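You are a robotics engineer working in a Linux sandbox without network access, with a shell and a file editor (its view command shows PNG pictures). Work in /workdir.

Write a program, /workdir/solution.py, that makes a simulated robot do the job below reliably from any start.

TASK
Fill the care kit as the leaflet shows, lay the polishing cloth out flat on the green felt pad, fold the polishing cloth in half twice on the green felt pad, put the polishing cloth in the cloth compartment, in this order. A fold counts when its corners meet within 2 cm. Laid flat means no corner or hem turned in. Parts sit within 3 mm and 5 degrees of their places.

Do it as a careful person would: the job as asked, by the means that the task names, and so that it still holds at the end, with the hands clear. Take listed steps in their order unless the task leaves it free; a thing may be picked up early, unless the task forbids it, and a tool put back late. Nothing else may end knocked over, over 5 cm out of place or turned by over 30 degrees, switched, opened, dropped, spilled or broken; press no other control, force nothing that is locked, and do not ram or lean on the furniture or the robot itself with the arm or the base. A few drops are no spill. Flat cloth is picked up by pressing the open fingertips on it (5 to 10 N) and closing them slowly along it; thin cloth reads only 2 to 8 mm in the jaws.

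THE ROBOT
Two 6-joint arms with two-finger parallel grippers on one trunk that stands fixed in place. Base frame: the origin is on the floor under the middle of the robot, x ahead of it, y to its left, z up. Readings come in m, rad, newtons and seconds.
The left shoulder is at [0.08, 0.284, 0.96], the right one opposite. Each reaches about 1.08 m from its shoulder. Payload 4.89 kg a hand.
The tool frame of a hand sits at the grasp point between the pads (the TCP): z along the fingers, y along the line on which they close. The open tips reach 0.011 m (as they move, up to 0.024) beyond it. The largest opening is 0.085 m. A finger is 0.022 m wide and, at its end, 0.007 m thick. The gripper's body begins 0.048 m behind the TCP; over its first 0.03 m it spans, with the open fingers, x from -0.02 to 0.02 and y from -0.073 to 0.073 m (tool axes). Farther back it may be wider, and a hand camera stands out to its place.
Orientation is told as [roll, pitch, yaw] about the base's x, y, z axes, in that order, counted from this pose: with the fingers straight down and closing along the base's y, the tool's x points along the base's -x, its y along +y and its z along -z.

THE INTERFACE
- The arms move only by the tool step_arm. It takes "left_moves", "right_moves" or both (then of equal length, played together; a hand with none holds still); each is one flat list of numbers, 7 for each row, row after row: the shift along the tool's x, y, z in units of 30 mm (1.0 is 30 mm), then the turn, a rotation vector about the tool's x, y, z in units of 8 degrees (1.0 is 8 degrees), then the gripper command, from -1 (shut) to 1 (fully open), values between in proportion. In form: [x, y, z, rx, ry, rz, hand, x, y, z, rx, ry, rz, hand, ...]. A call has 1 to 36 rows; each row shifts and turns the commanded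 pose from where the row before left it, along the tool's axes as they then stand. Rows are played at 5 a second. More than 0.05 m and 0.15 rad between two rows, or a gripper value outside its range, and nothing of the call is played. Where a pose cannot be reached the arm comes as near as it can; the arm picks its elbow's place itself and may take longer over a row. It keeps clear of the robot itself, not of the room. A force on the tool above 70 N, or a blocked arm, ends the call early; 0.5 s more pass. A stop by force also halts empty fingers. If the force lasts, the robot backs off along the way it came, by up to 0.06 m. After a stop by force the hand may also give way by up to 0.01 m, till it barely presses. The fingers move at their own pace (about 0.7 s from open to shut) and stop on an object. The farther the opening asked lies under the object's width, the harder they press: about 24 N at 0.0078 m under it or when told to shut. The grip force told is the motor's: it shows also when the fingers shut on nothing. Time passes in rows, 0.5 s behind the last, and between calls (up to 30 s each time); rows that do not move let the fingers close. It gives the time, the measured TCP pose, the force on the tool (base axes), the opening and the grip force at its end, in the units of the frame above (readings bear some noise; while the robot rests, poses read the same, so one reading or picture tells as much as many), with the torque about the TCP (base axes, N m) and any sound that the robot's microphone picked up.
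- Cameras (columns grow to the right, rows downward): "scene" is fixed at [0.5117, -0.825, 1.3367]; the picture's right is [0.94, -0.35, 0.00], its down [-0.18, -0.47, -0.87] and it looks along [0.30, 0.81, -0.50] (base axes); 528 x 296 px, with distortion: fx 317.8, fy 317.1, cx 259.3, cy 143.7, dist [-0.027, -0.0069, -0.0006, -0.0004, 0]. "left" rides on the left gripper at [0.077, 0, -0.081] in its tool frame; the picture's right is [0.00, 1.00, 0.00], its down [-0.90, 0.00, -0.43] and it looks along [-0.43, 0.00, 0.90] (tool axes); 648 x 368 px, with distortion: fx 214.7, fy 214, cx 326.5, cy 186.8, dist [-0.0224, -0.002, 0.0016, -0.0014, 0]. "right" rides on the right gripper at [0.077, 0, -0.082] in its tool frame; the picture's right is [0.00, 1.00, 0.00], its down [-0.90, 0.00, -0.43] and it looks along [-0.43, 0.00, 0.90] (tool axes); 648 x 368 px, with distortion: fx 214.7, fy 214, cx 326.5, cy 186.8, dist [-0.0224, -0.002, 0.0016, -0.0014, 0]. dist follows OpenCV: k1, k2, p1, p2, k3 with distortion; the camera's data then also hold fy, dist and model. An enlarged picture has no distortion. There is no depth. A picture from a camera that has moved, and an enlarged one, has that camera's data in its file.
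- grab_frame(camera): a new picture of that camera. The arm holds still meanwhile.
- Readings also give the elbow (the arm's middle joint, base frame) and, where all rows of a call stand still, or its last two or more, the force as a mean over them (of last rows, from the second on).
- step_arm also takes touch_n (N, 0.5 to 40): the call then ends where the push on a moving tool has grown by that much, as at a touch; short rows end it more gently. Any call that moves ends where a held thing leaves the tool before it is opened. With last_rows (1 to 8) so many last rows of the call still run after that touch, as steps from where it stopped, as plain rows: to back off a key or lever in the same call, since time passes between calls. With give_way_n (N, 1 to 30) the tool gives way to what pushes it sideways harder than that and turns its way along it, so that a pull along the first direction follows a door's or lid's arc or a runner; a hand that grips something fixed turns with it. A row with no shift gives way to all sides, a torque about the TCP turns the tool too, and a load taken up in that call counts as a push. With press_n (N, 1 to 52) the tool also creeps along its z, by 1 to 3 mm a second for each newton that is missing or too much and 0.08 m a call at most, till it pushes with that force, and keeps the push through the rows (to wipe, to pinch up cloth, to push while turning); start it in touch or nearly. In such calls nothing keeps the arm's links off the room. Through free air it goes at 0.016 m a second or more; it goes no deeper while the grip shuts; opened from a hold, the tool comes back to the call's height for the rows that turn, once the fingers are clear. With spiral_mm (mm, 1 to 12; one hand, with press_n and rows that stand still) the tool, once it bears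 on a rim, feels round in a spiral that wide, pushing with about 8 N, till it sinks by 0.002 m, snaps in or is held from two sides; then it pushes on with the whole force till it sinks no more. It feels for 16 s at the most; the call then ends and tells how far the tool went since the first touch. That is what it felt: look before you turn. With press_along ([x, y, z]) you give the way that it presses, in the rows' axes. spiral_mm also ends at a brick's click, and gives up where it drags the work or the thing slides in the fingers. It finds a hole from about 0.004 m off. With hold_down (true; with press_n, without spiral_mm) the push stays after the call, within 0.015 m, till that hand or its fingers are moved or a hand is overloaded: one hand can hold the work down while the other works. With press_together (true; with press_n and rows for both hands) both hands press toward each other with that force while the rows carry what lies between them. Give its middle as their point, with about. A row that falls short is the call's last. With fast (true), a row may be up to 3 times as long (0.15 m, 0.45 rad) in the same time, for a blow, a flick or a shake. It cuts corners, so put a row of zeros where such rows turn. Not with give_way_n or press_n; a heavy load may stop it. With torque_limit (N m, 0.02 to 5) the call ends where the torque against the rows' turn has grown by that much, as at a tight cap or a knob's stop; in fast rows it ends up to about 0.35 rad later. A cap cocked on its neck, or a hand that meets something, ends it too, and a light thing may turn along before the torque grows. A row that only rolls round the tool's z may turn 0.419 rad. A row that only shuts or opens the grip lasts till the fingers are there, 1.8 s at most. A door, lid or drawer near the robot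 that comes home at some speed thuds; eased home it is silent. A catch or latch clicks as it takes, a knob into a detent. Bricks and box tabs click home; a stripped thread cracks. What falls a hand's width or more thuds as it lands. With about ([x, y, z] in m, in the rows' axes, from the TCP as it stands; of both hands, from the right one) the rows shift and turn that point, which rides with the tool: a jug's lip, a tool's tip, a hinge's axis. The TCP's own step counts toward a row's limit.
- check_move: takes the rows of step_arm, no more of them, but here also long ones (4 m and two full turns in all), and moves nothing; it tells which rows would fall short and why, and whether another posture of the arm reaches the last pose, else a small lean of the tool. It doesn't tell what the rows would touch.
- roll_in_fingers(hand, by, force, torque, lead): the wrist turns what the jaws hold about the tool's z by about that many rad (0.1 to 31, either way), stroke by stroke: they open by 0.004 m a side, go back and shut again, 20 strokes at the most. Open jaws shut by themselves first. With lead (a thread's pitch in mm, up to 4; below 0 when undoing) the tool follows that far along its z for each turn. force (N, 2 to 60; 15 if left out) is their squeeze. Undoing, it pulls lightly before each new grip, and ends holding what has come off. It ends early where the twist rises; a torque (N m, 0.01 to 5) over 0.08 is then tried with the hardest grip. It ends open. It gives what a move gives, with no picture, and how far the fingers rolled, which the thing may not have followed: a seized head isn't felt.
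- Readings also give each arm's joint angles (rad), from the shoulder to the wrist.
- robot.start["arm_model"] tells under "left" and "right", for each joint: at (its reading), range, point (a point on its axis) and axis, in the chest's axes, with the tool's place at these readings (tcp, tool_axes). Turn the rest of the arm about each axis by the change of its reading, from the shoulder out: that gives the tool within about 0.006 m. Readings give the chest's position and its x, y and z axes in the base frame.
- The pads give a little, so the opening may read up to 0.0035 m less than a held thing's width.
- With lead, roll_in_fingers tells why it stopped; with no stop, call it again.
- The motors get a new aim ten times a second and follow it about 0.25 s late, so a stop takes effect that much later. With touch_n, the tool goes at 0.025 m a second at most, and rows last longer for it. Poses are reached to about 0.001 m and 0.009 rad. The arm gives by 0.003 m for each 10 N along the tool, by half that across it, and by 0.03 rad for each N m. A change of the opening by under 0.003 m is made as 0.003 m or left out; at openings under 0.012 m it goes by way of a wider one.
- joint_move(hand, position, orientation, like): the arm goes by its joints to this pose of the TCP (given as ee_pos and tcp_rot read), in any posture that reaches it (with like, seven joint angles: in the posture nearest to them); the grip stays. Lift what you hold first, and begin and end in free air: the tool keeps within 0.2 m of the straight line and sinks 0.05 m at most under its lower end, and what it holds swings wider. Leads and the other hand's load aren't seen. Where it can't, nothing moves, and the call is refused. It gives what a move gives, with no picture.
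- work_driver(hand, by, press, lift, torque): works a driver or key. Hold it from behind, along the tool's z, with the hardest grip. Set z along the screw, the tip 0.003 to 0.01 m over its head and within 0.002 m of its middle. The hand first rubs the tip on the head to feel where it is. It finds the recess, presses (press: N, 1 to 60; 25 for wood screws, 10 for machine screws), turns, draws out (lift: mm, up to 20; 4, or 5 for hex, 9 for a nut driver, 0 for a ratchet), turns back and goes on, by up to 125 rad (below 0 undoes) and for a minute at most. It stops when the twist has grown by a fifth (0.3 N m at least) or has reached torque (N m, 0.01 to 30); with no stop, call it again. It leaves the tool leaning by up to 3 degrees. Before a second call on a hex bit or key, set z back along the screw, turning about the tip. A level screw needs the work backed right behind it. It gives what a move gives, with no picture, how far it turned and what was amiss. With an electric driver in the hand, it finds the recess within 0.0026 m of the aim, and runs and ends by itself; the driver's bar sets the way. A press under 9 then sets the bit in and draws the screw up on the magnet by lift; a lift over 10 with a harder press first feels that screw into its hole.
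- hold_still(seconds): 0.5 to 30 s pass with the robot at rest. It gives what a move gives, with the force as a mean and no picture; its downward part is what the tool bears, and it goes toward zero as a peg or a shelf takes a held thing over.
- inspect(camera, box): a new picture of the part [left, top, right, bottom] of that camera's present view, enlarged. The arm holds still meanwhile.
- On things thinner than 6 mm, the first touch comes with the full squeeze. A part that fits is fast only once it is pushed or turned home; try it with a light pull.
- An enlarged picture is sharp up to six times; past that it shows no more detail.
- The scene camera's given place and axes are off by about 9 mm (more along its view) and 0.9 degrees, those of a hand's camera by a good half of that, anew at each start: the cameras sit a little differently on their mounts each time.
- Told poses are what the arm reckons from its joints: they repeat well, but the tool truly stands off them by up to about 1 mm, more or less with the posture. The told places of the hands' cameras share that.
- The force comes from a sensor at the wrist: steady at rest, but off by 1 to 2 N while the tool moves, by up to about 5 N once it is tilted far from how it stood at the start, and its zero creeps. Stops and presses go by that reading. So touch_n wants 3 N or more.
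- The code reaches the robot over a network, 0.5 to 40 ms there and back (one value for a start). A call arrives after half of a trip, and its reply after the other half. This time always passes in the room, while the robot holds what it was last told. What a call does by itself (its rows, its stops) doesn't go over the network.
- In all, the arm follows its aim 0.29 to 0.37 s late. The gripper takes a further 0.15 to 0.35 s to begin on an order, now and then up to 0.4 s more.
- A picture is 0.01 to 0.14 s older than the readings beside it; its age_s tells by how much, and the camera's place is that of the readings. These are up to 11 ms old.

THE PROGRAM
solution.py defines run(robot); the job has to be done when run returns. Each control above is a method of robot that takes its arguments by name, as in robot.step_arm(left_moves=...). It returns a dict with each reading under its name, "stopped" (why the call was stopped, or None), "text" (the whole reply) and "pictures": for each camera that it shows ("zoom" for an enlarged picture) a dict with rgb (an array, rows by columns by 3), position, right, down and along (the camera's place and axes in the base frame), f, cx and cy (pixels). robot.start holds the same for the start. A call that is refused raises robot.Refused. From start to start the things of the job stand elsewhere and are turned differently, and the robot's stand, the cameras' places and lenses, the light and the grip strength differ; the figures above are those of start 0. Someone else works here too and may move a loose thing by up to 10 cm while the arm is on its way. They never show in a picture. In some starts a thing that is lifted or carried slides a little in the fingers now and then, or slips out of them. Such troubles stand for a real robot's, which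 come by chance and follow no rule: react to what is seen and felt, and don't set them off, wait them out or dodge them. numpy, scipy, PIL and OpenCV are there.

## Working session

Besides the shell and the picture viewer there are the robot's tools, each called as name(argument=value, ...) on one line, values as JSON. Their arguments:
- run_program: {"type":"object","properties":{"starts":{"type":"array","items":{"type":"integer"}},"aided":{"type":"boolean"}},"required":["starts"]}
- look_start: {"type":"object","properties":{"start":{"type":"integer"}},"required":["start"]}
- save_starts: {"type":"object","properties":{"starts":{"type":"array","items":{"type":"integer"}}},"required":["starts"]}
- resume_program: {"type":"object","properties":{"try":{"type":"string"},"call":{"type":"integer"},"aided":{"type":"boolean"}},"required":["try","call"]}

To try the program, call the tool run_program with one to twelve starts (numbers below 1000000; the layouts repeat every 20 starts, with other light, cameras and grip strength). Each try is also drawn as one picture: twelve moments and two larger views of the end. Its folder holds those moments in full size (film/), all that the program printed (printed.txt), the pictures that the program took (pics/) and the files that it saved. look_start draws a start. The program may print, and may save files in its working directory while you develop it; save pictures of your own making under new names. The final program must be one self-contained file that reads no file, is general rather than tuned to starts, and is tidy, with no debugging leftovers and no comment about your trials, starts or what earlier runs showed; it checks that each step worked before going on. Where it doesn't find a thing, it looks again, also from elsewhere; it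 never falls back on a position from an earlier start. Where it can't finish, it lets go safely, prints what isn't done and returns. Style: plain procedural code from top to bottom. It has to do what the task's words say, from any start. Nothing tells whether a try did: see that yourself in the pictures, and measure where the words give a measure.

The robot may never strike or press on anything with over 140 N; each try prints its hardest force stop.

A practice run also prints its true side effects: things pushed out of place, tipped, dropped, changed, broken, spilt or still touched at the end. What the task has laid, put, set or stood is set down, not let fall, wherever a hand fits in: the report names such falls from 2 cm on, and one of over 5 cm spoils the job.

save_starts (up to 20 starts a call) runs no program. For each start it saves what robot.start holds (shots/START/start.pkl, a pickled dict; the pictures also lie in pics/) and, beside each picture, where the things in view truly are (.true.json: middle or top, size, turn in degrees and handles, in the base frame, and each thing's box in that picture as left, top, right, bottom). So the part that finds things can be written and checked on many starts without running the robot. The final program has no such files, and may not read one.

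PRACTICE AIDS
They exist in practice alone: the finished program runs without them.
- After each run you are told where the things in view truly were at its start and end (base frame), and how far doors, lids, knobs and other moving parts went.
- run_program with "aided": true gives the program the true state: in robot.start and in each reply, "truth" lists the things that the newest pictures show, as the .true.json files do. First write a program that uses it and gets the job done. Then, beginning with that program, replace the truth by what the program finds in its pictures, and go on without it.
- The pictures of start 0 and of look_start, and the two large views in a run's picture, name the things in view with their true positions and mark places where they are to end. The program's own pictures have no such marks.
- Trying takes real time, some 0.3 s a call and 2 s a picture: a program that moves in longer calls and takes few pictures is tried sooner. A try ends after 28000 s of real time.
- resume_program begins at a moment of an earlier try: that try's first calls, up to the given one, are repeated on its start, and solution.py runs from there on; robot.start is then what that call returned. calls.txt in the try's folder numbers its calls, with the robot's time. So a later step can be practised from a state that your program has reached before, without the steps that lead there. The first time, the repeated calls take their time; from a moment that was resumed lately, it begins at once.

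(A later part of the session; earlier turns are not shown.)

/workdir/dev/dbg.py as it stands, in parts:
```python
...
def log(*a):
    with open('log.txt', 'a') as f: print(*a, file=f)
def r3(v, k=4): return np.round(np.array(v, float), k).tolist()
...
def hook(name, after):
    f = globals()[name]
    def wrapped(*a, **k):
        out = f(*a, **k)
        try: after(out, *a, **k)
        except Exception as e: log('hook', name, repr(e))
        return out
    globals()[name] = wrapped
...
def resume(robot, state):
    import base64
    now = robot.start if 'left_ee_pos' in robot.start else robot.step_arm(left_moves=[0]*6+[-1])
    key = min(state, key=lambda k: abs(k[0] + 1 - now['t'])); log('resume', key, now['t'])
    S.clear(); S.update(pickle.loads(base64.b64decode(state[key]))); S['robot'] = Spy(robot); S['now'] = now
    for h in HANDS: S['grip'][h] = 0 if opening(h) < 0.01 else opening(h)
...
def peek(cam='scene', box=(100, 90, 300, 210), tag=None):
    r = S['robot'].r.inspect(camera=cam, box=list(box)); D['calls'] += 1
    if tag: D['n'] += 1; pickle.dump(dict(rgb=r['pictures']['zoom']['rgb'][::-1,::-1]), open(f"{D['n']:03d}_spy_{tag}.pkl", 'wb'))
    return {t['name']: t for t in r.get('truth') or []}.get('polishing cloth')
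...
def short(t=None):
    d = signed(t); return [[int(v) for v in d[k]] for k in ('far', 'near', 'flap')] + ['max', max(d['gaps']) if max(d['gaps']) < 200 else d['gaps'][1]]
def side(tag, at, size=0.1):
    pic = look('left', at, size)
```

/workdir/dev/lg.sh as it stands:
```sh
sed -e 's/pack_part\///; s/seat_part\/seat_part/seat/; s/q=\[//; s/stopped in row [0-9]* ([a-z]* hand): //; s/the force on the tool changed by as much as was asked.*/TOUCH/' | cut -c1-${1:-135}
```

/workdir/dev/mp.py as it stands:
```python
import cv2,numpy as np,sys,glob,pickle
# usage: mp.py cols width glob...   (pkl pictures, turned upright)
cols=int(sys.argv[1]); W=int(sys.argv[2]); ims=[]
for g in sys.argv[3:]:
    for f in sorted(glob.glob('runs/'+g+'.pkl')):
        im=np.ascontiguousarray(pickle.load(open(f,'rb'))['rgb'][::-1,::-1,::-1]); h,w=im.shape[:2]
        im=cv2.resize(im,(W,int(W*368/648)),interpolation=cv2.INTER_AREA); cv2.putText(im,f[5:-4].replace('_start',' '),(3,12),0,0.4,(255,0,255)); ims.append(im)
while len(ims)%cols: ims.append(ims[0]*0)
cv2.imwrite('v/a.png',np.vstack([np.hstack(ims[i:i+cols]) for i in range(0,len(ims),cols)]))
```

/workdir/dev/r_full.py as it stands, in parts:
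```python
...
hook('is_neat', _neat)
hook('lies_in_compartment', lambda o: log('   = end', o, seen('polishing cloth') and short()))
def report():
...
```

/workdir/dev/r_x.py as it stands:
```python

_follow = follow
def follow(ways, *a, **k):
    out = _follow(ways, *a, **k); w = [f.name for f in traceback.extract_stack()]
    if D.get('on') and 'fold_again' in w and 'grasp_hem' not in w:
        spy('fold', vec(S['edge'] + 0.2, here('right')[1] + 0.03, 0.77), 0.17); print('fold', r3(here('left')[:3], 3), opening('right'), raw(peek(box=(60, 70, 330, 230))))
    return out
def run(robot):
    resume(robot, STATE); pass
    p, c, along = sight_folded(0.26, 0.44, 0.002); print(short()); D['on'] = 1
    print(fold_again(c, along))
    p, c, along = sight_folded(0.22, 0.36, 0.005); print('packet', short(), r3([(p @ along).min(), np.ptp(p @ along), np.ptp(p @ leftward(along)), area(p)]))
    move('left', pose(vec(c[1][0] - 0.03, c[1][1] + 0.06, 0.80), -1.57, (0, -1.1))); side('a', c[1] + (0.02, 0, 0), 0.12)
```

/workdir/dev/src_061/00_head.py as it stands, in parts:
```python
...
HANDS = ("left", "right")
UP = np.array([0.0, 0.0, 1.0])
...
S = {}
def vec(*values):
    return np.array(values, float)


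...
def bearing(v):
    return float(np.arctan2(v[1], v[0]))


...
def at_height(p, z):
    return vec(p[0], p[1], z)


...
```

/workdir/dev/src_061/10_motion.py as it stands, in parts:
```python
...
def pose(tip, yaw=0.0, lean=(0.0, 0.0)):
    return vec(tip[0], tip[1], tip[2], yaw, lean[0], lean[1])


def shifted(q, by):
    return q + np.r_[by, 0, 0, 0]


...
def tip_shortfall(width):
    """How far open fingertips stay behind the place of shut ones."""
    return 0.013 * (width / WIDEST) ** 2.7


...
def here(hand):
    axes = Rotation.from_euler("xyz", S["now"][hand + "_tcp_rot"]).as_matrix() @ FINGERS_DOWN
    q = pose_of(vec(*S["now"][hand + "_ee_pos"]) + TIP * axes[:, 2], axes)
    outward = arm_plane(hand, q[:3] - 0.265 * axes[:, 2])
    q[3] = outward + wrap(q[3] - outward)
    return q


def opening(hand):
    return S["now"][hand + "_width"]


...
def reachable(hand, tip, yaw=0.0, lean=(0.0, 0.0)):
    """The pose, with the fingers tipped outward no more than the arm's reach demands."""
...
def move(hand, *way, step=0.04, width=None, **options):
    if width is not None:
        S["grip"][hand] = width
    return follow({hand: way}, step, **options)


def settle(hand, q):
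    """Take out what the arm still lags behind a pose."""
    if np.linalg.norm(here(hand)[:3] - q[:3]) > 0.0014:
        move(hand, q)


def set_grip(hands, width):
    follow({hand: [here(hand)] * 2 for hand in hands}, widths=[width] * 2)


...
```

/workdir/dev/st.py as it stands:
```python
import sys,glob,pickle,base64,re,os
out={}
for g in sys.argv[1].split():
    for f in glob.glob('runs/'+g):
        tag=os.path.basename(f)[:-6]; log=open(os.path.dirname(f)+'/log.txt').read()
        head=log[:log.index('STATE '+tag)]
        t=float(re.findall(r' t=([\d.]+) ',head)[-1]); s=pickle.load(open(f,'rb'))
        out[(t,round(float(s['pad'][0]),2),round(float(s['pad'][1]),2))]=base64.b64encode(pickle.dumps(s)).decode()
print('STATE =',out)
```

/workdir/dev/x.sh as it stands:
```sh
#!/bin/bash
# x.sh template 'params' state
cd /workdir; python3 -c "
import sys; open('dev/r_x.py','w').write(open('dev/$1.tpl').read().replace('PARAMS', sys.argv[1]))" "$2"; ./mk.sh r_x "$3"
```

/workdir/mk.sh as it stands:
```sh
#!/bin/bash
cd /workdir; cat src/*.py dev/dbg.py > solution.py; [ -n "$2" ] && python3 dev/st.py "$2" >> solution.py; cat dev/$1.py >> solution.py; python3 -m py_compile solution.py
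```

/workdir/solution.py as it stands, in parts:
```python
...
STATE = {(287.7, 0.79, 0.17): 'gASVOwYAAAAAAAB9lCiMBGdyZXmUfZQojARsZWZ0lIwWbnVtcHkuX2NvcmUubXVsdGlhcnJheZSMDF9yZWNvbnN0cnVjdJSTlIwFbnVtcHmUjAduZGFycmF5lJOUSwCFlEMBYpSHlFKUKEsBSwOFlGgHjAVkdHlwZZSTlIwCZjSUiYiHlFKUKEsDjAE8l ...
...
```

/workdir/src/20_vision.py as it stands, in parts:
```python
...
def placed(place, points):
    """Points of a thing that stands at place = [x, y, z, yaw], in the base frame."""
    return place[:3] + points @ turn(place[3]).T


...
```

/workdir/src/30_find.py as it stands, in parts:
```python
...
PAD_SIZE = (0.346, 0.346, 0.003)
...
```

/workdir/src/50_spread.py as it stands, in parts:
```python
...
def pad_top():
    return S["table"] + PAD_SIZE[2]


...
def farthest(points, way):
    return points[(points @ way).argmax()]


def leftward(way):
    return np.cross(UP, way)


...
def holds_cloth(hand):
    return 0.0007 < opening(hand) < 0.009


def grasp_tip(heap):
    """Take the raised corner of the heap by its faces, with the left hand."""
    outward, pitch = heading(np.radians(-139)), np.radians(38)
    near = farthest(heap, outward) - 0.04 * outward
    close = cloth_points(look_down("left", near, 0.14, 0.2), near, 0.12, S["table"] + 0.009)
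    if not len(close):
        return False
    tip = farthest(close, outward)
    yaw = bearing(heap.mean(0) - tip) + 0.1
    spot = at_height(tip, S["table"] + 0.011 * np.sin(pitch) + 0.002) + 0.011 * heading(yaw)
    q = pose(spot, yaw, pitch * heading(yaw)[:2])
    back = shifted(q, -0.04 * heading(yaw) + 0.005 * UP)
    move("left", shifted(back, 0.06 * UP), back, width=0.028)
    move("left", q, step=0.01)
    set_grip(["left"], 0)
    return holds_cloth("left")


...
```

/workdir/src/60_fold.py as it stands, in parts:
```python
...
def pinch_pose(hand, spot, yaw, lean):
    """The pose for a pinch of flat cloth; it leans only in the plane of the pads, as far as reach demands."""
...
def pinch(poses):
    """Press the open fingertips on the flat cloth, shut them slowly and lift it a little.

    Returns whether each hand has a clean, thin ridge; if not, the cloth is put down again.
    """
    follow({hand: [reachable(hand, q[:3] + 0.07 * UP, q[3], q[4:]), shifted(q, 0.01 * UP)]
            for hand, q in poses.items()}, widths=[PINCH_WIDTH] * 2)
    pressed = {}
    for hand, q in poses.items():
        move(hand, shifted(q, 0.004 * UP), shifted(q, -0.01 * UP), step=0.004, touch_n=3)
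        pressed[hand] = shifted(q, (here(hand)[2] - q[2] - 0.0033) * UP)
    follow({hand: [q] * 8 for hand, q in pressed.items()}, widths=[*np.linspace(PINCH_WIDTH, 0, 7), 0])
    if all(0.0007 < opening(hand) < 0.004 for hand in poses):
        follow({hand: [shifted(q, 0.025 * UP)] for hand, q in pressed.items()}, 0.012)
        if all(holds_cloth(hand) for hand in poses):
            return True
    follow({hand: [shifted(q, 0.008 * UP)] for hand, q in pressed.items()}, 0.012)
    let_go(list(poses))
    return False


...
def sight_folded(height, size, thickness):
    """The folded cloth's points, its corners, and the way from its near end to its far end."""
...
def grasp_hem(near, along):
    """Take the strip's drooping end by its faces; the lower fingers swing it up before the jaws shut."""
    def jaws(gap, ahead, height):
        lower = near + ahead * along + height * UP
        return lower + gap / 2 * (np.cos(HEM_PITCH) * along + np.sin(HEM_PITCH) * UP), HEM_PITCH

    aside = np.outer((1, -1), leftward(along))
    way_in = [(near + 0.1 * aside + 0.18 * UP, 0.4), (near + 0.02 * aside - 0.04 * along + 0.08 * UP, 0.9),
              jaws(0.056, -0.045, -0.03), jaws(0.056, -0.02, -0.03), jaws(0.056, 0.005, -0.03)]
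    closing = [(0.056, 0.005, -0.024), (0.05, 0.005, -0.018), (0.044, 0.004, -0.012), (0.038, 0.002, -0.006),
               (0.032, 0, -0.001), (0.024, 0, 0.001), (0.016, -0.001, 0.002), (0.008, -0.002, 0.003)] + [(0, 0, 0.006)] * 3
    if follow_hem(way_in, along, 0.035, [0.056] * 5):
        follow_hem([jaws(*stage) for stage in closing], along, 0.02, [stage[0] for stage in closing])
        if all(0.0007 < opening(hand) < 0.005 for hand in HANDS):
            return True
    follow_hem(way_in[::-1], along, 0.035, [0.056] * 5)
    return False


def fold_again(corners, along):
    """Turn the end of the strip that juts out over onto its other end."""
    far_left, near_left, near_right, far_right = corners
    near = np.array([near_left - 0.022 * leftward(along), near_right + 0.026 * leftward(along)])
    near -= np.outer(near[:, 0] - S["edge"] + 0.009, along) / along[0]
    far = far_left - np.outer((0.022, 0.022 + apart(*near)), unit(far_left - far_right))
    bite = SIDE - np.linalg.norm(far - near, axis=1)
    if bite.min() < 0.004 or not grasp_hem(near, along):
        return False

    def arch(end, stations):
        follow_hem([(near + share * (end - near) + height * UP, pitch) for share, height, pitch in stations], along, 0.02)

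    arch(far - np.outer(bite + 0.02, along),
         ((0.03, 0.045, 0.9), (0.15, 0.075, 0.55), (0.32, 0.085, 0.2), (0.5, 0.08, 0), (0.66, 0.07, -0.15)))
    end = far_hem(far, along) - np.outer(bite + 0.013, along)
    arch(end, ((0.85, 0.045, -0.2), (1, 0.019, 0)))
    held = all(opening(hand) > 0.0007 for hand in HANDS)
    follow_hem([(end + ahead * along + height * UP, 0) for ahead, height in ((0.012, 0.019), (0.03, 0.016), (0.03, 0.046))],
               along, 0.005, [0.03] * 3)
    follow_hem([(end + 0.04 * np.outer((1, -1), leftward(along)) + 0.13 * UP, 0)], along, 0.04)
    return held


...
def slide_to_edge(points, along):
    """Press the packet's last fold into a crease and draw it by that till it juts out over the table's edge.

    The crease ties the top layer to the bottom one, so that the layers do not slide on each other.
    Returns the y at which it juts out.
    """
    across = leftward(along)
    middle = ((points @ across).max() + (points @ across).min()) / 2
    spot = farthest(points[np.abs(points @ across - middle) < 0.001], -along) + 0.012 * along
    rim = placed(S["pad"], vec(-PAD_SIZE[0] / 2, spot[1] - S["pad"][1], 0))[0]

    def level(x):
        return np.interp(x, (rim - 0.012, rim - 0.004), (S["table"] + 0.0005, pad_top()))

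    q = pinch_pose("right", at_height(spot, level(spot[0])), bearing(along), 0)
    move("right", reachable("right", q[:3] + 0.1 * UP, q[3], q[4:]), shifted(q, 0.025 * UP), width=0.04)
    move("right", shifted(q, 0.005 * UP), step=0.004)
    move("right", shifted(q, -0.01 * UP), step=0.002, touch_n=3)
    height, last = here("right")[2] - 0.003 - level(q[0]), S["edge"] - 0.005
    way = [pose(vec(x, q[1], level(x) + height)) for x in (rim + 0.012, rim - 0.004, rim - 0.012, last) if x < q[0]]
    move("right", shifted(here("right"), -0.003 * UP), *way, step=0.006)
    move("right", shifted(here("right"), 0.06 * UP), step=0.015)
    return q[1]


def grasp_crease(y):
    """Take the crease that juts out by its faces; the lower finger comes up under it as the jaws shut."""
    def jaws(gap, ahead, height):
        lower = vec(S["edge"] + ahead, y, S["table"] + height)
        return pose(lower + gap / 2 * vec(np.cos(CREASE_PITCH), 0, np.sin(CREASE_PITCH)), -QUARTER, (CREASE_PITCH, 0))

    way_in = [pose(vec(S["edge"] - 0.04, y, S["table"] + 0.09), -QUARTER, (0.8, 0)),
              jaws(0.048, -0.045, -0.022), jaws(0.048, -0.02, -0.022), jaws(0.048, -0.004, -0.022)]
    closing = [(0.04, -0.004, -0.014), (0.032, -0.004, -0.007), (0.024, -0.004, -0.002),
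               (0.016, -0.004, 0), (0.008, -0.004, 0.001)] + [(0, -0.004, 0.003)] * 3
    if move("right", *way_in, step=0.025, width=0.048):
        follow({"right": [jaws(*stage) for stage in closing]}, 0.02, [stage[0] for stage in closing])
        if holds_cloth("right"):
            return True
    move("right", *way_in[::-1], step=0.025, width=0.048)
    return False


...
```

```bash
cd /workdir; python3 - <<'E'
s=open('src/50_spread.py').read()
s=s.replace('''def grasp_tip(heap):''','''def clamped(hands, thickest):
    """Whether the jaws have shut on cloth no thicker than this; slow ones are given another moment."""
    if max(opening(hand) for hand in hands) >= thickest:
        set_grip(hands, 0)
    return all(0.0007 < opening(hand) < thickest for hand in hands)


def grasp_tip(heap):''')
s=s.replace('''    set_grip(["left"], 0)
    return holds_cloth("left")''','''    set_grip(["left"], 0)
    return clamped(["left"], 0.009)''')
open('src/50_spread.py','w').write(s)
s=open('src/60_fold.py').read()
s=s.replace("if all(0.0007 < opening(hand) < 0.004 for hand in poses):","if clamped(list(poses), 0.004):")
s=s.replace("if all(0.0007 < opening(hand) < 0.005 for hand in HANDS):","if clamped(HANDS, 0.005):")
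s=s.replace('''        if holds_cloth("right"):
            return True''','''        if clamped(["right"], 0.007):
            return True''')
open('src/60_fold.py','w').write(s)
E
dev/x.sh x3 'pass' 062_start83/strip.state; echo ok
```

```text
ok
```

resume_program(try="062_start83", call=176, aided=true)

```text
start 83: the program ran to its end; ended at 322 s after 23 calls; force stops 0; side effects: none; picture: runs/077_start83/film.png
truly, at the start (base frame, m): cork block middle [0.653, -0.134, 0.755], turned -90.0 degrees; wax tin middle [0.653, -0.056, 0.756], turned 169.0 degrees; wax brush middle [0.694, -0.377, 0.77], turned 8.0 degrees; oil bottle middle [0.668, -0.221, 0.786], turned -110.0 degrees; yellow wax stick middle [0.636, -0.363, 0.771], turned -131.0 degrees; red wax stick middle [0.735, -0.537, 0.771], turned -172.0 degrees; black wax stick middle [0.673, -0.459, 0.771], turned -133.0 degrees; polishing cloth middle [0.787, 0.511, 0.757], its own corners [[0.694, 0.546, 0.741], [0.695, 0.467, 0.749], [0.872, 0.515, 0.741], [0.86, 0.607, 0.743]], 28% lying open; green felt pad top [0.795, 0.165, 0.743], turned -90.0 degrees; cloth compartment top [0.862, -0.15, 0.746], turned -90.0 degrees; care kit tray middle [0.862, -0.22, 0.757], turned -90.0 degrees
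truly, at the end (base frame, m): cork block middle [0.832, -0.287, 0.761], turned -89.0 degrees; wax tin middle [0.92, -0.287, 0.762], turned 169.0 degrees; wax brush middle [0.921, -0.353, 0.776], turned 8.0 degrees; oil bottle middle [0.865, -0.353, 0.792], turned -110.0 degrees; yellow wax stick middle [0.786, -0.33, 0.777], turned -131.0 degrees; red wax stick middle [0.785, -0.369, 0.777], turned -172.0 degrees; black wax stick middle [0.819, -0.349, 0.777], turned -132.0 degrees; polishing cloth middle [0.785, 0.11, 0.746], its own corners [[0.85, 0.179, 0.744], [0.851, 0.175, 0.744], [0.854, 0.179, 0.746], [0.861, 0.179, 0.744]], 27% lying open; green felt pad top [0.795, 0.165, 0.743], turned -90.0 degrees; cloth compartment top [0.862, -0.149, 0.746], turned -90.0 degrees; care kit tray middle [0.862, -0.219, 0.757], turned -90.0 degrees
[[-1, 6, 2], [-6, -1, 4], [-288, -2, -21], 'max', 7]
fold [0.736, 0.162, 0.814] 0.0023 [[848, 181, 747], [740, 175, 842], [738, 178, 834], [851, 174, 744]]
fold [0.815, 0.163, 0.762] 0.0023 [[850, 180, 747], [815, 177, 789], [814, 180, 781], [851, 174, 744]]
fold [0.845, 0.164, 0.789] 0.0304 [[850, 179, 744], [861, 179, 744], [854, 179, 746], [851, 175, 744]]
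fold [0.814, 0.203, 0.873] 0.0304 [[850, 179, 744], [861, 179, 744], [854, 179, 746], [851, 175, 744]]
True
packet [[-1, 4, 0], [7, 0, -2], [7, 2, 1], 'max', 11] [0.7131, 0.1489, 0.1531, 0.0218]
```

```bash
cd /workdir; python3 dev/mp.py 3 500 '077_start83/00[234578]*'
```

```text
(no output)
```

View /workdir/v/a.png

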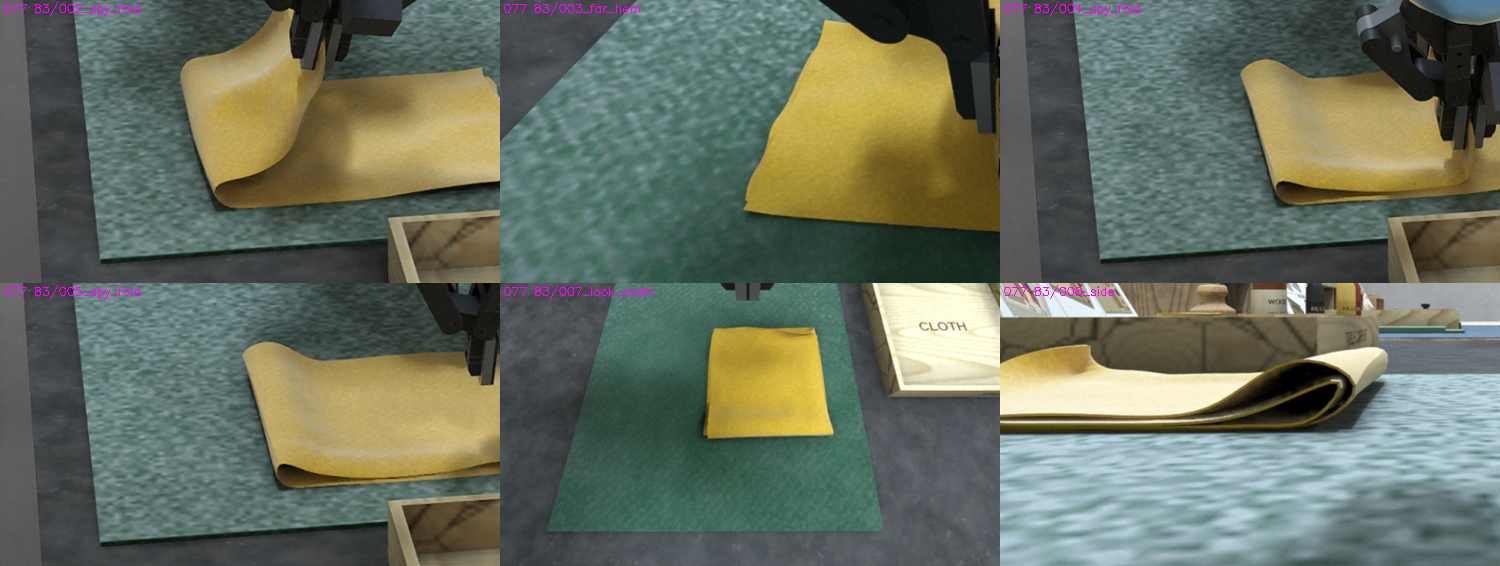

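```bash
cd /workdir
python3 - <<'E'
s=open('src/60_fold.py').read()
s=s.replace("np.outer(bite + 0.013, along)","np.outer(bite + 0.015, along)")
a=s.index('    rim = placed(S["pad"], vec(-PAD_SIZE[0] / 2, spot[1]'); b=s.index('def grasp_crease')
s=s[:a]+'''    q = pinch_pose("right", at_height(spot, pad_top()), bearing(along), 0)
    move("right", reachable("right", q[:3] + 0.1 * UP, q[3], q[4:]), shifted(q, 0.025 * UP), width=0.04)
    move("right", shifted(q, 0.006 * UP), step=0.004)
    move("right", here("right"), here("right"), press_n=8)
    move("right", pose(vec(S["edge"] + 0.008, q[1], here("right")[2])), step=0.006, press_n=8)
    last = pose(vec(S["edge"] - 0.005, q[1], here("right")[2] - 0.002))
    move("right", shifted(here("right"), -0.002 * UP), last, step=0.006)
    move("right", shifted(last, 0.06 * UP), step=0.015)
    return q[1]


'''+s[b:]
open('src/60_fold.py','w').write(s)
s=open('dev/r_full.py').read()
s=s.replace("hook('lies_in_compartment'","hook('slide_to_edge', lambda o, *a: log('   = slid', S['robot'].r.start.get('truth') and short(peek(box=(60, 70, 330, 230)))))\nhook('lies_in_compartment'")
open('dev/r_full.py','w').write(s)
E
./mk.sh r_full
```

```text
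(no output)
```

run_program(starts=[101,102,104,105,106,109,111,112], aided=true)

```text
start 101: the program ran to its end; ended at 335 s after 187 calls; force stops 0; side effects: none; picture: runs/078_start101/film.png
truly, at the start (base frame, m): cork block middle [0.743, -0.076, 0.755], turned -88.0 degrees; wax tin middle [0.747, -0.001, 0.756], turned 93.0 degrees; wax brush middle [0.668, -0.162, 0.77], turned -174.0 degrees; oil bottle middle [0.734, -0.317, 0.786], turned 154.0 degrees; yellow wax stick middle [0.839, -0.391, 0.771], turned 150.0 degrees; red wax stick middle [0.675, -0.275, 0.771], turned -86.0 degrees; black wax stick middle [0.673, -0.094, 0.771], turned -63.0 degrees; polishing cloth middle [0.89, 0.503, 0.758], its own corners [[0.814, 0.563, 0.756], [0.79, 0.495, 0.749], [0.984, 0.458, 0.741], [0.955, 0.592, 0.741]], 27% lying open; green felt pad top [0.845, 0.215, 0.743], turned -90.0 degrees; cloth compartment top [0.912, -0.1, 0.746], turned -90.0 degrees
truly, at the end (base frame, m): cork block middle [0.883, -0.237, 0.761], turned -90.0 degrees; wax tin middle [0.971, -0.239, 0.762], turned 82.0 degrees; wax brush middle [0.972, -0.304, 0.776], turned -180.0 degrees; oil bottle middle [0.915, -0.304, 0.792], turned 153.0 degrees; yellow wax stick middle [0.835, -0.281, 0.777], turned 149.0 degrees; red wax stick middle [0.835, -0.319, 0.777], turned -86.0 degrees; black wax stick middle [0.868, -0.301, 0.777], turned -63.0 degrees; polishing cloth middle [0.901, -0.1, 0.75], its own corners [[0.819, -0.055, 0.772], [0.821, -0.052, 0.762], [0.863, -0.021, 0.747], [0.818, -0.064, 0.768]], 28% lying open; green felt pad top [0.845, 0.215, 0.743], turned -90.0 degrees; cloth compartment top [0.912, -0.098, 0.746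], turned -90.0 degrees; care kit tray middle [0.912, -0.168, 0.757], turned -90.0 degrees
The job is done.
= kit 154 probes 1111111 worst 2
= flat True draws 1 strokes 3 ((0.751, 0.98), [289, 293, 293, 296, 414, 414])
= pinch True [0.002, 0.002]
= strip True [0.268, 0.15] 0.976 [[-2, 6, 5], [-4, -1, 3], [-289, -4, -22], 'max', 8]
= hem True [0.002, 0.002]
= packet True [0.149, 0.151] 0.955 [[3, 3, 1], [7, -3, 0], [-6, 0, 2], 'max', 11]
= slid [[2, 2, 2], [25, -12, 2], [-18, 0, 3], 'max', 31]
= crease True 0.002
= end True [[-2, -3, 10], [-45, -43, 21], [20, 11, -10], 'max', 66]
335 543

start 102: the program ran to its end; ended at 350 s after 189 calls; force stops 0; side effects: none; picture: runs/078_start102/film.png
truly, at the start (base frame, m): cork block middle [0.752, -0.131, 0.755], turned -90.0 degrees; wax tin middle [0.757, -0.05, 0.756], turned -58.0 degrees; wax brush middle [0.75, -0.31, 0.77], turned 153.0 degrees; oil bottle middle [0.671, -0.068, 0.786], turned -131.0 degrees; yellow wax stick middle [0.691, -0.425, 0.771], turned 44.0 degrees; red wax stick middle [0.731, -0.386, 0.771], turned -48.0 degrees; black wax stick middle [0.677, -0.156, 0.771], turned 173.0 degrees; polishing cloth middle [0.911, 0.526, 0.759], its own corners [[0.82, 0.546, 0.746], [0.835, 0.468, 0.756], [0.999, 0.542, 0.741], [0.944, 0.636, 0.741]], 26% lying open; green felt pad top [0.845, 0.165, 0.743], turned -90.0 degrees; cloth compartment top [0.912, -0.15, 0.746], turned -90.0 degrees; care kit tray middle [0.912, -0.22, 0.757], turned -90.0 degrees
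truly, at the end (base frame, m): cork block middle [0.883, -0.287, 0.761], turned -90.0 degrees; wax tin middle [0.97, -0.289, 0.762], turned -68.0 degrees; wax brush middle [0.971, -0.354, 0.776], turned 151.0 degrees; oil bottle middle [0.916, -0.354, 0.792], turned -132.0 degrees; yellow wax stick middle [0.836, -0.332, 0.777], turned 28.0 degrees; red wax stick middle [0.835, -0.369, 0.777], turned -49.0 degrees; black wax stick middle [0.869, -0.349, 0.777], turned 172.0 degrees; polishing cloth middle [0.928, -0.145, 0.749], its own corners [[0.852, -0.077, 0.747], [0.853, -0.083, 0.752], [0.874, -0.07, 0.747], [0.854, -0.082, 0.747]], 27% lying open; green felt pad top [0.845, 0.165, 0.743], turned -90.0 degrees; cloth compartment top [0.913, -0.148, 0.746], turned -90.0 degrees; care kit tray middle [0.912, -0.218, 0.757], turned -90.0 degrees
The job is done.
= kit 158 probes 1111111 worst 1
= flat True draws 1 strokes 3 ((0.753, 0.98), [289, 289, 294, 294, 409, 415])
= pinch True [0.0019, 0.0019]
= strip True [0.267, 0.15] 0.982 [[-2, 8, 1], [-6, -4, 4], [-291, -1, -18], 'max', 8]
= hem True [0.0019, 0.0019]
= packet True [0.146, 0.151] 0.971 [[-1, 5, 0], [4, -4, -1], [-6, 2, 2], 'max', 12]
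= slid [[0, 7, 0], [6, -4, 0], [-6, 2, 2], 'max', 12]
= crease True 0.0045
= end True [[-1, 6, -5], [-20, -12, 0], [12, 4, -2], 'max', 25]
350 595

start 104: the program ran to its end; ended at 382 s after 212 calls; force stops 0; side effects: none; picture: runs/078_start104/film.png
truly, at the start (base frame, m): cork block middle [0.689, -0.104, 0.755], turned -93.0 degrees; wax tin middle [0.712, -0.344, 0.756], turned 77.0 degrees; wax brush middle [0.627, -0.329, 0.77], turned -93.0 degrees; oil bottle middle [0.614, -0.265, 0.786], turned -2.0 degrees; yellow wax stick middle [0.714, -0.506, 0.771], turned -4.0 degrees; red wax stick middle [0.717, -0.262, 0.771], turned 30.0 degrees; black wax stick middle [0.898, -0.501, 0.771], turned -16.0 degrees; polishing cloth middle [0.872, 0.437, 0.757], its own corners [[0.802, 0.449, 0.741], [0.786, 0.382, 0.749], [0.955, 0.456, 0.741], [0.882, 0.538, 0.741]], 25% lying open; green felt pad top [0.795, 0.115, 0.743], turned -90.0 degrees; cloth compartment top [0.862, -0.2, 0.746], turned -90.0 degrees; care kit tray middle [0.862, -0.27, 0.757], turned -90.0 degrees
truly, at the end (base frame, m): cork block middle [0.831, -0.336, 0.761], turned -90.0 degrees; wax tin middle [0.919, -0.338, 0.762], turned 73.0 degrees; wax brush middle [0.919, -0.402, 0.776], turned -79.0 degrees; oil bottle middle [0.863, -0.403, 0.792], turned -3.0 degrees; yellow wax stick middle [0.784, -0.379, 0.777], turned -5.0 degrees; red wax stick middle [0.783, -0.417, 0.777], turned 29.0 degrees; black wax stick middle [0.816, -0.399, 0.777], turned -16.0 degrees; polishing cloth middle [0.869, -0.194, 0.749], its own corners [[0.794, -0.125, 0.747], [0.797, -0.129, 0.75], [0.808, -0.123, 0.747], [0.798, -0.128, 0.747]], 27% lying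 open; green felt pad top [0.795, 0.115, 0.743], turned -90.0 degrees; cloth compartment top [0.862, -0.198, 0.746], turned -91.0 degrees; care kit tray middle [0.862, -0.268, 0.757], turned -91.0 degrees
The job is done.
! #38 t=53.4 pack_part/pick_part r q=[0.675, -0  w=0.0768 stopped in row 5 (right hand): the force on the tool changed
= kit 183 probes 1111111 worst 2
= flat True draws 1 strokes 3 ((0.752, 0.99), [289, 292, 294, 294, 411, 415])
= pinch True [0.0017, 0.002]
= strip True [0.269, 0.153] 0.952 [[-1, 5, 1], [-4, 1, 5], [-290, -3, -19], 'max', 6]
= hem True [0.002, 0.002]
= packet True [0.155, 0.149] 0.942 [[0, 5, 1], [2, -1, -1], [-3, 0, 2], 'max', 6]
= slid [[-1, 5, 1], [6, -2, 0], [-4, 0, 2], 'max', 9]
= crease True 0.0035
= end True [[-3, 4, -3], [-10, -5, 0], [8, 2, -2], 'max', 14]
382 632

start 105: the program ran to its end; ended at 358 s after 193 calls; force stops 0; side effects: none; picture: runs/078_start105/film.png
truly, at the start (base frame, m): cork block middle [0.66, -0.166, 0.755], turned 94.0 degrees; wax tin middle [0.7, -0.092, 0.756], turned -87.0 degrees; wax brush middle [0.716, -0.259, 0.77], turned -115.0 degrees; oil bottle middle [0.668, -0.332, 0.786], turned 10.0 degrees; yellow wax stick middle [0.65, -0.481, 0.771], turned 3.0 degrees; red wax stick middle [0.663, -0.244, 0.771], turned 84.0 degrees; black wax stick middle [0.647, -0.393, 0.771], turned 97.0 degrees; polishing cloth middle [0.795, 0.476, 0.756], its own corners [[0.686, 0.485, 0.741], [0.709, 0.412, 0.75], [0.871, 0.496, 0.741], [0.841, 0.581, 0.741]], 29% lying open; green felt pad top [0.795, 0.115, 0.743], turned -90.0 degrees; cloth compartment top [0.862, -0.2, 0.746], turned -90.0 degrees
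truly, at the end (base frame, m): cork block middle [0.831, -0.336, 0.761], turned 90.0 degrees; wax tin middle [0.921, -0.338, 0.762], turned -87.0 degrees; wax brush middle [0.921, -0.403, 0.776], turned -115.0 degrees; oil bottle middle [0.864, -0.403, 0.792], turned 10.0 degrees; yellow wax stick middle [0.785, -0.38, 0.777], turned 3.0 degrees; red wax stick middle [0.786, -0.418, 0.777], turned 84.0 degrees; black wax stick middle [0.82, -0.399, 0.777], turned 97.0 degrees; polishing cloth middle [0.864, -0.197, 0.749], its own corners [[0.79, -0.126, 0.747], [0.794, -0.129, 0.752], [0.805, -0.129, 0.747], [0.791, -0.131, 0.747]], 26% lying open; green felt pad top [0.795, 0.115, 0.743], turned -90.0 degrees; cloth compartment top [0.862, -0.197, 0.746], turned -90.0 degrees; care kit tray middle [0.862, -0.267, 0.757], turned -90.0 degrees
The job is done.
= kit 161 probes 1311111 worst 2
= flat True draws 1 strokes 3 ((0.752, 0.99), [290, 293, 294, 294, 413, 416])
= pinch True [0.002, 0.002]
= strip True [0.268, 0.151] 0.97 [[-1, 5, 2], [-6, -2, 5], [-288, -6, -20], 'max', 8]
= hem True [0.0023, 0.002]
= packet True [0.152, 0.15] 0.959 [[-1, 4, 0], [19, 1, -13], [-1, -6, 8], 'max', 23]
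= slid [[-1, 3, 0], [23, 2, -13], [-5, -10, 8], 'max', 26]
= crease True 0.0039
= end True [[-4, 3, -5], [-14, -2, 0], [6, -2, -2], 'max', 15]
358 558

start 106: the program ran to its end; ended at 348 s after 188 calls; force stops 0; side effects: none; picture: runs/078_start106/film.png
truly, at the start (base frame, m): cork block middle [0.671, -0.163, 0.755], turned -71.0 degrees; wax tin middle [0.676, -0.054, 0.756], turned -82.0 degrees; wax brush middle [0.715, -0.524, 0.77], turned -50.0 degrees; oil bottle middle [0.717, -0.282, 0.786], turned 118.0 degrees; yellow wax stick middle [0.636, -0.459, 0.771], turned 116.0 degrees; red wax stick middle [0.653, -0.281, 0.771], turned -87.0 degrees; black wax stick middle [0.652, -0.358, 0.771], turned -99.0 degrees; polishing cloth middle [0.813, 0.548, 0.755], its own corners [[0.73, 0.549, 0.741], [0.729, 0.48, 0.75], [0.919, 0.574, 0.741], [0.801, 0.639, 0.741]], 29% lying open; green felt pad top [0.795, 0.165, 0.743], turned -90.0 degrees; cloth compartment top [0.862, -0.15, 0.746], turned -90.0 degrees; care kit tray middle [0.862, -0.22, 0.757], turned -90.0 degrees
truly, at the end (base frame, m): cork block middle [0.832, -0.287, 0.761], turned -90.0 degrees; wax tin middle [0.92, -0.288, 0.762], turned -82.0 degrees; wax brush middle [0.921, -0.353, 0.776], turned -51.0 degrees; oil bottle middle [0.867, -0.354, 0.792], turned 118.0 degrees; yellow wax stick middle [0.785, -0.332, 0.777], turned 116.0 degrees; red wax stick middle [0.786, -0.369, 0.777], turned -88.0 degrees; black wax stick middle [0.818, -0.351, 0.777], turned -99.0 degrees; polishing cloth middle [0.755, -0.131, 0.766], its own corners [[0.728, -0.066, 0.741], [0.68, -0.111, 0.743], [0.725, -0.108, 0.743], [0.73, -0.059, 0.742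]], 19% lying open; green felt pad top [0.795, 0.165, 0.743], turned -90.0 degrees; cloth compartment top [0.862, -0.149, 0.746], turned -90.0 degrees; care kit tray middle [0.862, -0.219, 0.757], turned -90.0 degrees
Stopped, as the cloth does not lie within its compartment. Not done: put the cloth in its compartment.
= kit 159 probes 1111111 worst 1
= flat True draws 1 strokes 3 ((0.751, 0.99), [290, 293, 293, 296, 413, 415])
= pinch True [0.0021, 0.0021]
= strip True [0.269, 0.151] 0.975 [[-1, 4, 1], [-3, 0, 4], [-290, 0, -18], 'max', 5]
= hem True [0.0021, 0.0021]
= packet True [0.145, 0.15] 0.981 [[-2, 3, 2], [2, -1, -1], [-3, 2, 2], 'max', 8]
= slid [[1, 2, 1], [30, -14, 2], [-18, 0, 2], 'max', 35]
= crease True 0.0013
! #182 t=334.6 stow_cloth/lay_in_compartment r   w=0.0 stopped in row 7 (right hand): the held thing left the tool; th
= end False [[48, 45, -2], [5, 49, -1], [24, 5, 0], 'max', 72]
348 566

start 109: the program ran to its end; ended at 409 s after 221 calls; force stops 0; side effects: none; picture: runs/078_start109/film.png
truly, at the start (base frame, m): cork block middle [0.683, -0.308, 0.755], turned -81.0 degrees; wax tin middle [0.653, -0.19, 0.756], turned -100.0 degrees; wax brush middle [0.663, -0.402, 0.77], turned 107.0 degrees; oil bottle middle [0.722, -0.177, 0.786], turned -174.0 degrees; yellow wax stick middle [0.704, -0.62, 0.771], turned 46.0 degrees; red wax stick middle [0.72, -0.231, 0.771], turned -95.0 degrees; black wax stick middle [0.698, -0.547, 0.771], turned -170.0 degrees; polishing cloth middle [0.758, 0.36, 0.756], its own corners [[0.655, 0.396, 0.743], [0.665, 0.324, 0.751], [0.855, 0.336, 0.741], [0.802, 0.464, 0.741]], 30% lying open; green felt pad top [0.795, 0.065, 0.743], turned -90.0 degrees; cloth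 compartment top [0.862, -0.25, 0.746], turned -90.0 degrees; care kit tray middle [0.862, -0.32, 0.757], turned -90.0 degrees
truly, at the end (base frame, m): cork block middle [0.832, -0.388, 0.761], turned -90.0 degrees; wax tin middle [0.918, -0.389, 0.762], turned -101.0 degrees; wax brush middle [0.921, -0.455, 0.776], turned 107.0 degrees; oil bottle middle [0.866, -0.455, 0.792], turned 166.0 degrees; yellow wax stick middle [0.785, -0.432, 0.777], turned 46.0 degrees; red wax stick middle [0.785, -0.471, 0.777], turned -96.0 degrees; black wax stick middle [0.818, -0.452, 0.777], turned -170.0 degrees; polishing cloth middle [0.876, -0.245, 0.749], its own corners [[0.8, -0.176, 0.747], [0.8, -0.177, 0.752], [0.817, -0.174, 0.747], [0.803, -0.181, 0.747]], 27% lying open; green felt pad top [0.795, 0.065, 0.743], turned -90.0 degrees; cloth compartment top [0.862, -0.249, 0.746], turned -90.0 degrees; care kit tray middle [0.862, -0.319, 0.757], turned -90.0 degrees
The job is done.
! #48 t=68.0 pack_part/pick_part r q=[0.6527, -  w=0.0769 stopped in row 5 (right hand): the force on the tool changed
= kit 209 probes 1111111 worst 2
= flat True draws 1 strokes 3 ((0.754, 0.98), [291, 291, 295, 295, 414, 415])
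= pinch True [0.002, 0.002]
= strip True [0.266, 0.151] 0.986 [[-4, 1, 5], [-4, -1, 3], [-289, -4, -23], 'max', 6]
= hem True [0.002, 0.002]
= packet True [0.148, 0.152] 0.968 [[-3, 1, 0], [5, -2, 0], [-3, -4, 3], 'max', 8]
= slid [[-4, 2, 0], [7, -3, 0], [-4, -2, 3], 'max', 9]
= crease True 0.0036
= end True [[0, 1, -5], [-14, -7, 0], [10, -1, -2], 'max', 18]
409 613

start 111: the program ran to its end; ended at 377 s after 202 calls; force stops 0; side effects: none; picture: runs/078_start111/film.png
truly, at the start (base frame, m): cork block middle [0.687, -0.068, 0.755], turned -80.0 degrees; wax tin middle [0.674, -0.245, 0.756], turned -44.0 degrees; wax brush middle [0.73, -0.421, 0.77], turned -133.0 degrees; oil bottle middle [0.691, -0.147, 0.786], turned -55.0 degrees; yellow wax stick middle [0.627, -0.153, 0.771], turned -46.0 degrees; red wax stick middle [0.636, -0.349, 0.771], turned -123.0 degrees; black wax stick middle [0.728, -0.326, 0.771], turned -25.0 degrees; polishing cloth middle [0.772, 0.597, 0.755], its own corners [[0.661, 0.58, 0.741], [0.707, 0.512, 0.748], [0.853, 0.634, 0.741], [0.731, 0.681, 0.741]], 33% lying open; green felt pad top [0.795, 0.215, 0.743], turned -90.0 degrees; cloth compartment top [0.862, -0.1, 0.746], turned -90.0 degrees; care kit tray middle [0.862, -0.17, 0.757], turned -90.0 degrees
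truly, at the end (base frame, m): cork block middle [0.833, -0.239, 0.761], turned -90.0 degrees; wax tin middle [0.92, -0.241, 0.762], turned -44.0 degrees; wax brush middle [0.922, -0.306, 0.776], turned -134.0 degrees; oil bottle middle [0.866, -0.305, 0.792], turned -56.0 degrees; yellow wax stick middle [0.785, -0.284, 0.777], turned -46.0 degrees; red wax stick middle [0.787, -0.321, 0.777], turned -123.0 degrees; black wax stick middle [0.818, -0.303, 0.777], turned -25.0 degrees; polishing cloth middle [0.874, -0.107, 0.751], its own corners [[0.781, -0.063, 0.748], [0.775, -0.063, 0.751], [0.855, -0.013, 0.747], [0.783, -0.073, 0.747]], 28% lying open; green felt pad top [0.795, 0.215, 0.743], turned -90.0 degrees; cloth compartment top [0.862, -0.1, 0.746], turned -90.0 degrees; care kit tray middle [0.862, -0.17, 0.757], turned -90.0 degrees
Stopped, as the cloth does not lie within its compartment. Not done: put the cloth in its compartment.
= kit 156 probes 1111111 worst 1
= flat True draws 1 strokes 3 ((0.752, 0.98), [291, 294, 294, 296, 415, 415])
= pinch True [0.0019, 0.0019]
= strip True [0.269, 0.152] 0.964 [[-1, 2, 0], [-3, -1, 5], [-291, -2, -18], 'max', 6]
= hem True [0.0019, 0.0019]
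= packet True [0.151, 0.152] 0.948 [[-2, 1, 0], [2, -2, -1], [-3, -2, 2], 'max', 6]
= slid [[-2, -1, 1], [31, -21, 1], [-20, 1, 3], 'max', 38]
= crease False 0.0484
= slid [[-2, -1, 1], [53, -44, 4], [-32, 12, 2], 'max', 69]
= crease True 0.0036
= end False [[6, 0, -3], [-72, -60, 0], [41, 20, -2], 'max', 94]
376 589

start 112: the program ran to its end; ended at 360 s after 193 calls; force stops 0; side effects: none; picture: runs/078_start112/film.png
truly, at the start (base frame, m): cork block middle [0.693, -0.183, 0.755], turned -90.0 degrees; wax tin middle [0.608, -0.107, 0.756], turned 171.0 degrees; wax brush middle [0.687, -0.263, 0.77], turned -115.0 degrees; oil bottle middle [0.705, -0.106, 0.786], turned -70.0 degrees; yellow wax stick middle [0.617, -0.214, 0.771], turned -132.0 degrees; red wax stick middle [0.688, -0.433, 0.771], turned 63.0 degrees; black wax stick middle [0.63, -0.259, 0.771], turned 6.0 degrees; polishing cloth middle [0.754, 0.422, 0.755], its own corners [[0.666, 0.444, 0.741], [0.669, 0.364, 0.75], [0.848, 0.44, 0.741], [0.768, 0.529, 0.741]], 28% lying open; green felt pad top [0.795, 0.115, 0.743], turned -90.0 degrees; cloth compartment top [0.862, -0.2, 0.746], turned -90.0 degrees; care kit tray middle [0.862, -0.27, 0.757], turned -90.0 degrees
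truly, at the end (base frame, m): cork block middle [0.832, -0.338, 0.761], turned -90.0 degrees; wax tin middle [0.919, -0.34, 0.762], turned 170.0 degrees; wax brush middle [0.922, -0.405, 0.776], turned -115.0 degrees; oil bottle middle [0.866, -0.404, 0.792], turned -75.0 degrees; yellow wax stick middle [0.786, -0.382, 0.777], turned -107.0 degrees; red wax stick middle [0.786, -0.42, 0.777], turned 62.0 degrees; black wax stick middle [0.818, -0.402, 0.777], turned 6.0 degrees; polishing cloth middle [0.871, -0.197, 0.749], its own corners [[0.794, -0.131, 0.747], [0.797, -0.136, 0.751], [0.808, -0.125, 0.747], [0.797, -0.134, 0.747]], 26% lying open; green felt pad top [0.795, 0.115, 0.743], turned -90.0 degrees; cloth compartment top [0.862, -0.2, 0.746], turned -90.0 degrees; care kit tray middle [0.862, -0.27, 0.757], turned -90.0 degrees
The job is done.
= kit 160 probes 1111111 worst 1
= flat True draws 1 strokes 4 ((0.751, 0.99), [291, 292, 294, 294, 413, 414])
= pinch True [0.002, 0.002]
= strip True [0.27, 0.152] 0.962 [[-1, 6, 0], [-6, 0, 5], [-290, -5, -18], 'max', 8]
= hem True [0.002, 0.002]
= packet True [0.149, 0.15] 0.966 [[1, 4, 1], [3, -1, -1], [-3, 2, 2], 'max', 6]
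= slid [[1, 4, 1], [5, -3, 0], [-4, 2, 2], 'max', 9]
= crease True 0.0032
= end True [[-3, 5, -4], [-11, -9, 0], [7, 4, -2], 'max', 16]
360 587
```

```bash
cd /workdir
for s in 102 106 111 101; do echo $s $(grep "STATE" runs/078_start$s/log.txt | tr '\n' ' '); done; grep "slide_to\|grasp_crease" runs/078_start111/log.txt | dev/lg.sh 150 | head -12;  grep "pick_part.*force" runs/078_start10[49]/log.txt | cut -c1-220
cat > dev/x5.tpl <<'E'

P = dict(back=0.002, lean=0.4, force=6, width=0.0, over=0.017, left=0.0, stow=1); P.update(PARAMS)
def tr(tag): print(tag, r3(here('right')[:3]), S['now']['right_wrist_force'], opening('right'), short(peek(box=(60, 70, 400, 250))))
def slide_to_edge(points, along):
    across = leftward(along)
    middle = ((points @ across).max() + (points @ across).min()) / 2
    nose = farthest(points[np.abs(points @ across - middle) < 0.001], -along)
    def at(spot, z):
        return pose(at_height(spot + (P['back'] + 0.011 * np.cos(P['lean'])) * along, z + 0.011 * np.sin(P['lean']) - tip_shortfall(P['width'])), bearing(along), P['lean'] * along[:2])
    move("right", at(nose, pad_top() + 0.1), at(nose, pad_top() + 0.025), width=P['width'])
    move('left', pose(vec(nose[0] - 0.02, nose[1] + 0.135, 0.80), -1.57, (0, -1.1)))
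    settle('right', at(nose, pad_top() + 0.025))
    move("right", at(nose, pad_top() + 0.005), step=0.004)
    move("right", here("right"), here("right"), press_n=P['force']); tr('pressed'); side('a', here('right')[:3], 0.1)
    move("right", shifted(here("right"), -0.03 * along), step=0.006, press_n=P['force']); tr('30'); side('a', here('right')[:3], 0.1)
    move("right", shifted(here("right"), -0.05 * along), step=0.006, press_n=P['force']); tr('80')
    move("right", shifted(here("right"), 0.03 * UP), step=0.015)
    return nose[1]
def run(robot):
    resume(robot, STATE)
    p, c, along = sight_folded(0.22, 0.36, 0.005); print(short())
    slide_to_edge(p, along)
E
dev/x.sh x5 '' 078_start111/packet.state
```

```text
102 STATE survey 17 STATE kit 108 STATE flat 143 STATE strip 159 STATE packet 169
106 STATE survey 17 STATE kit 108 STATE flat 142 STATE strip 158 STATE packet 168
111 STATE survey 17 STATE kit 107 STATE flat 142 STATE strip 158 STATE packet 168
101 STATE survey 17 STATE kit 107 STATE flat 141 STATE strip 157 STATE packet 167
#172 t=307.2 stow_cloth/slide_to_edge r 0.7287, 0.1206, 0.7682, -0.017, -0.007, -0.0019] F=[-0.1, 0.3, 0.6] w=0.04  
#173 t=308.9 stow_cloth/slide_to_edge r 0.7287, 0.1202, 0.7492, -0.017, 0.005, -0.0001] F=[-0.3, 0.5, 1.6] w=0.04  
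#174 t=309.9 stow_cloth/slide_to_edge r 0.7289, 0.1204, 0.7477, -0.016, 0.005, 0.0019] F=[0.0, -0.1, 5.3] w=0.04  
#175 t=315.0 stow_cloth/slide_to_edge r 0.6009, 0.1198, 0.7417, 0.003, 0.005, -0.004] F=[1.4, 0.4, 6.4] w=0.0404  
#176 t=316.2 stow_cloth/slide_to_edge r 0.5898, 0.1195, 0.7406, 0.003, 0.005, -0.004] F=[2.1, 0.7, 7.1] w=0.0404  
#177 t=317.7 stow_cloth/slide_to_edge r 0.5886, 0.1204, 0.7969, -0.005, -0.009, 0.007] F=[-0.8, 0.0, 0.0] w=0.04  
#179 t=323.2 stow_cloth/grasp_crease r 0.599, 0.1199, 0.7392, -1.572, 1.196, -0.0052] F=[-4.5, 2.9, 2.1] w=0.048  
#180 t=325.4 stow_cloth/grasp_crease r 0.5901, 0.1191, 0.7425, -1.5731, 1.201, 0.0012] F=[-4.3, 2.6, 2.0] w=0.0  
#181 t=327.7 stow_cloth/grasp_crease r 0.5536, 0.1201, 0.8284, -1.5653, 0.803, -0.0001] F=[-3.1, 2.3, 0.9] w=0.0484  
#186 t=340.9 stow_cloth/slide_to_edge r 0.6181, 0.1277, 0.7666, -0.135, -0.0017, 0.0023] F=[-0.2, 0.5, 0.7] w=0.0404  
#187 t=342.6 stow_cloth/slide_to_edge r 0.6176, 0.127, 0.7487, -0.135, -0.0017, 0.0023] F=[0.2, 0.4, -0.2] w=0.0404  
#188 t=343.6 stow_cloth/slide_to_edge r 0.6179, 0.1271, 0.7442, -0.135, 0.0003, 0.002] F=[-2.3, -0.1, 5.9] w=0.0404  
runs/078_start104/log.txt:#38 t=53.4 pack_part/pick_part r q=[0.675, -0.1062, 0.7587, 0.693, -0.0013, 0.0015] F=[0.1, -0.2, 0.3] w=0.0768 stopped in row 5 (right hand): the force on the tool changed by as much as was ask
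runs/078_start109/log.txt:#48 t=68.0 pack_part/pick_part r q=[0.6527, -0.1905, 0.762, 0.695, -0.0003, -0.0028] F=[-0.3, -0.9, 1.6] w=0.0769 stopped in row 5 (right hand): the force on the tool changed by as much as was a
```

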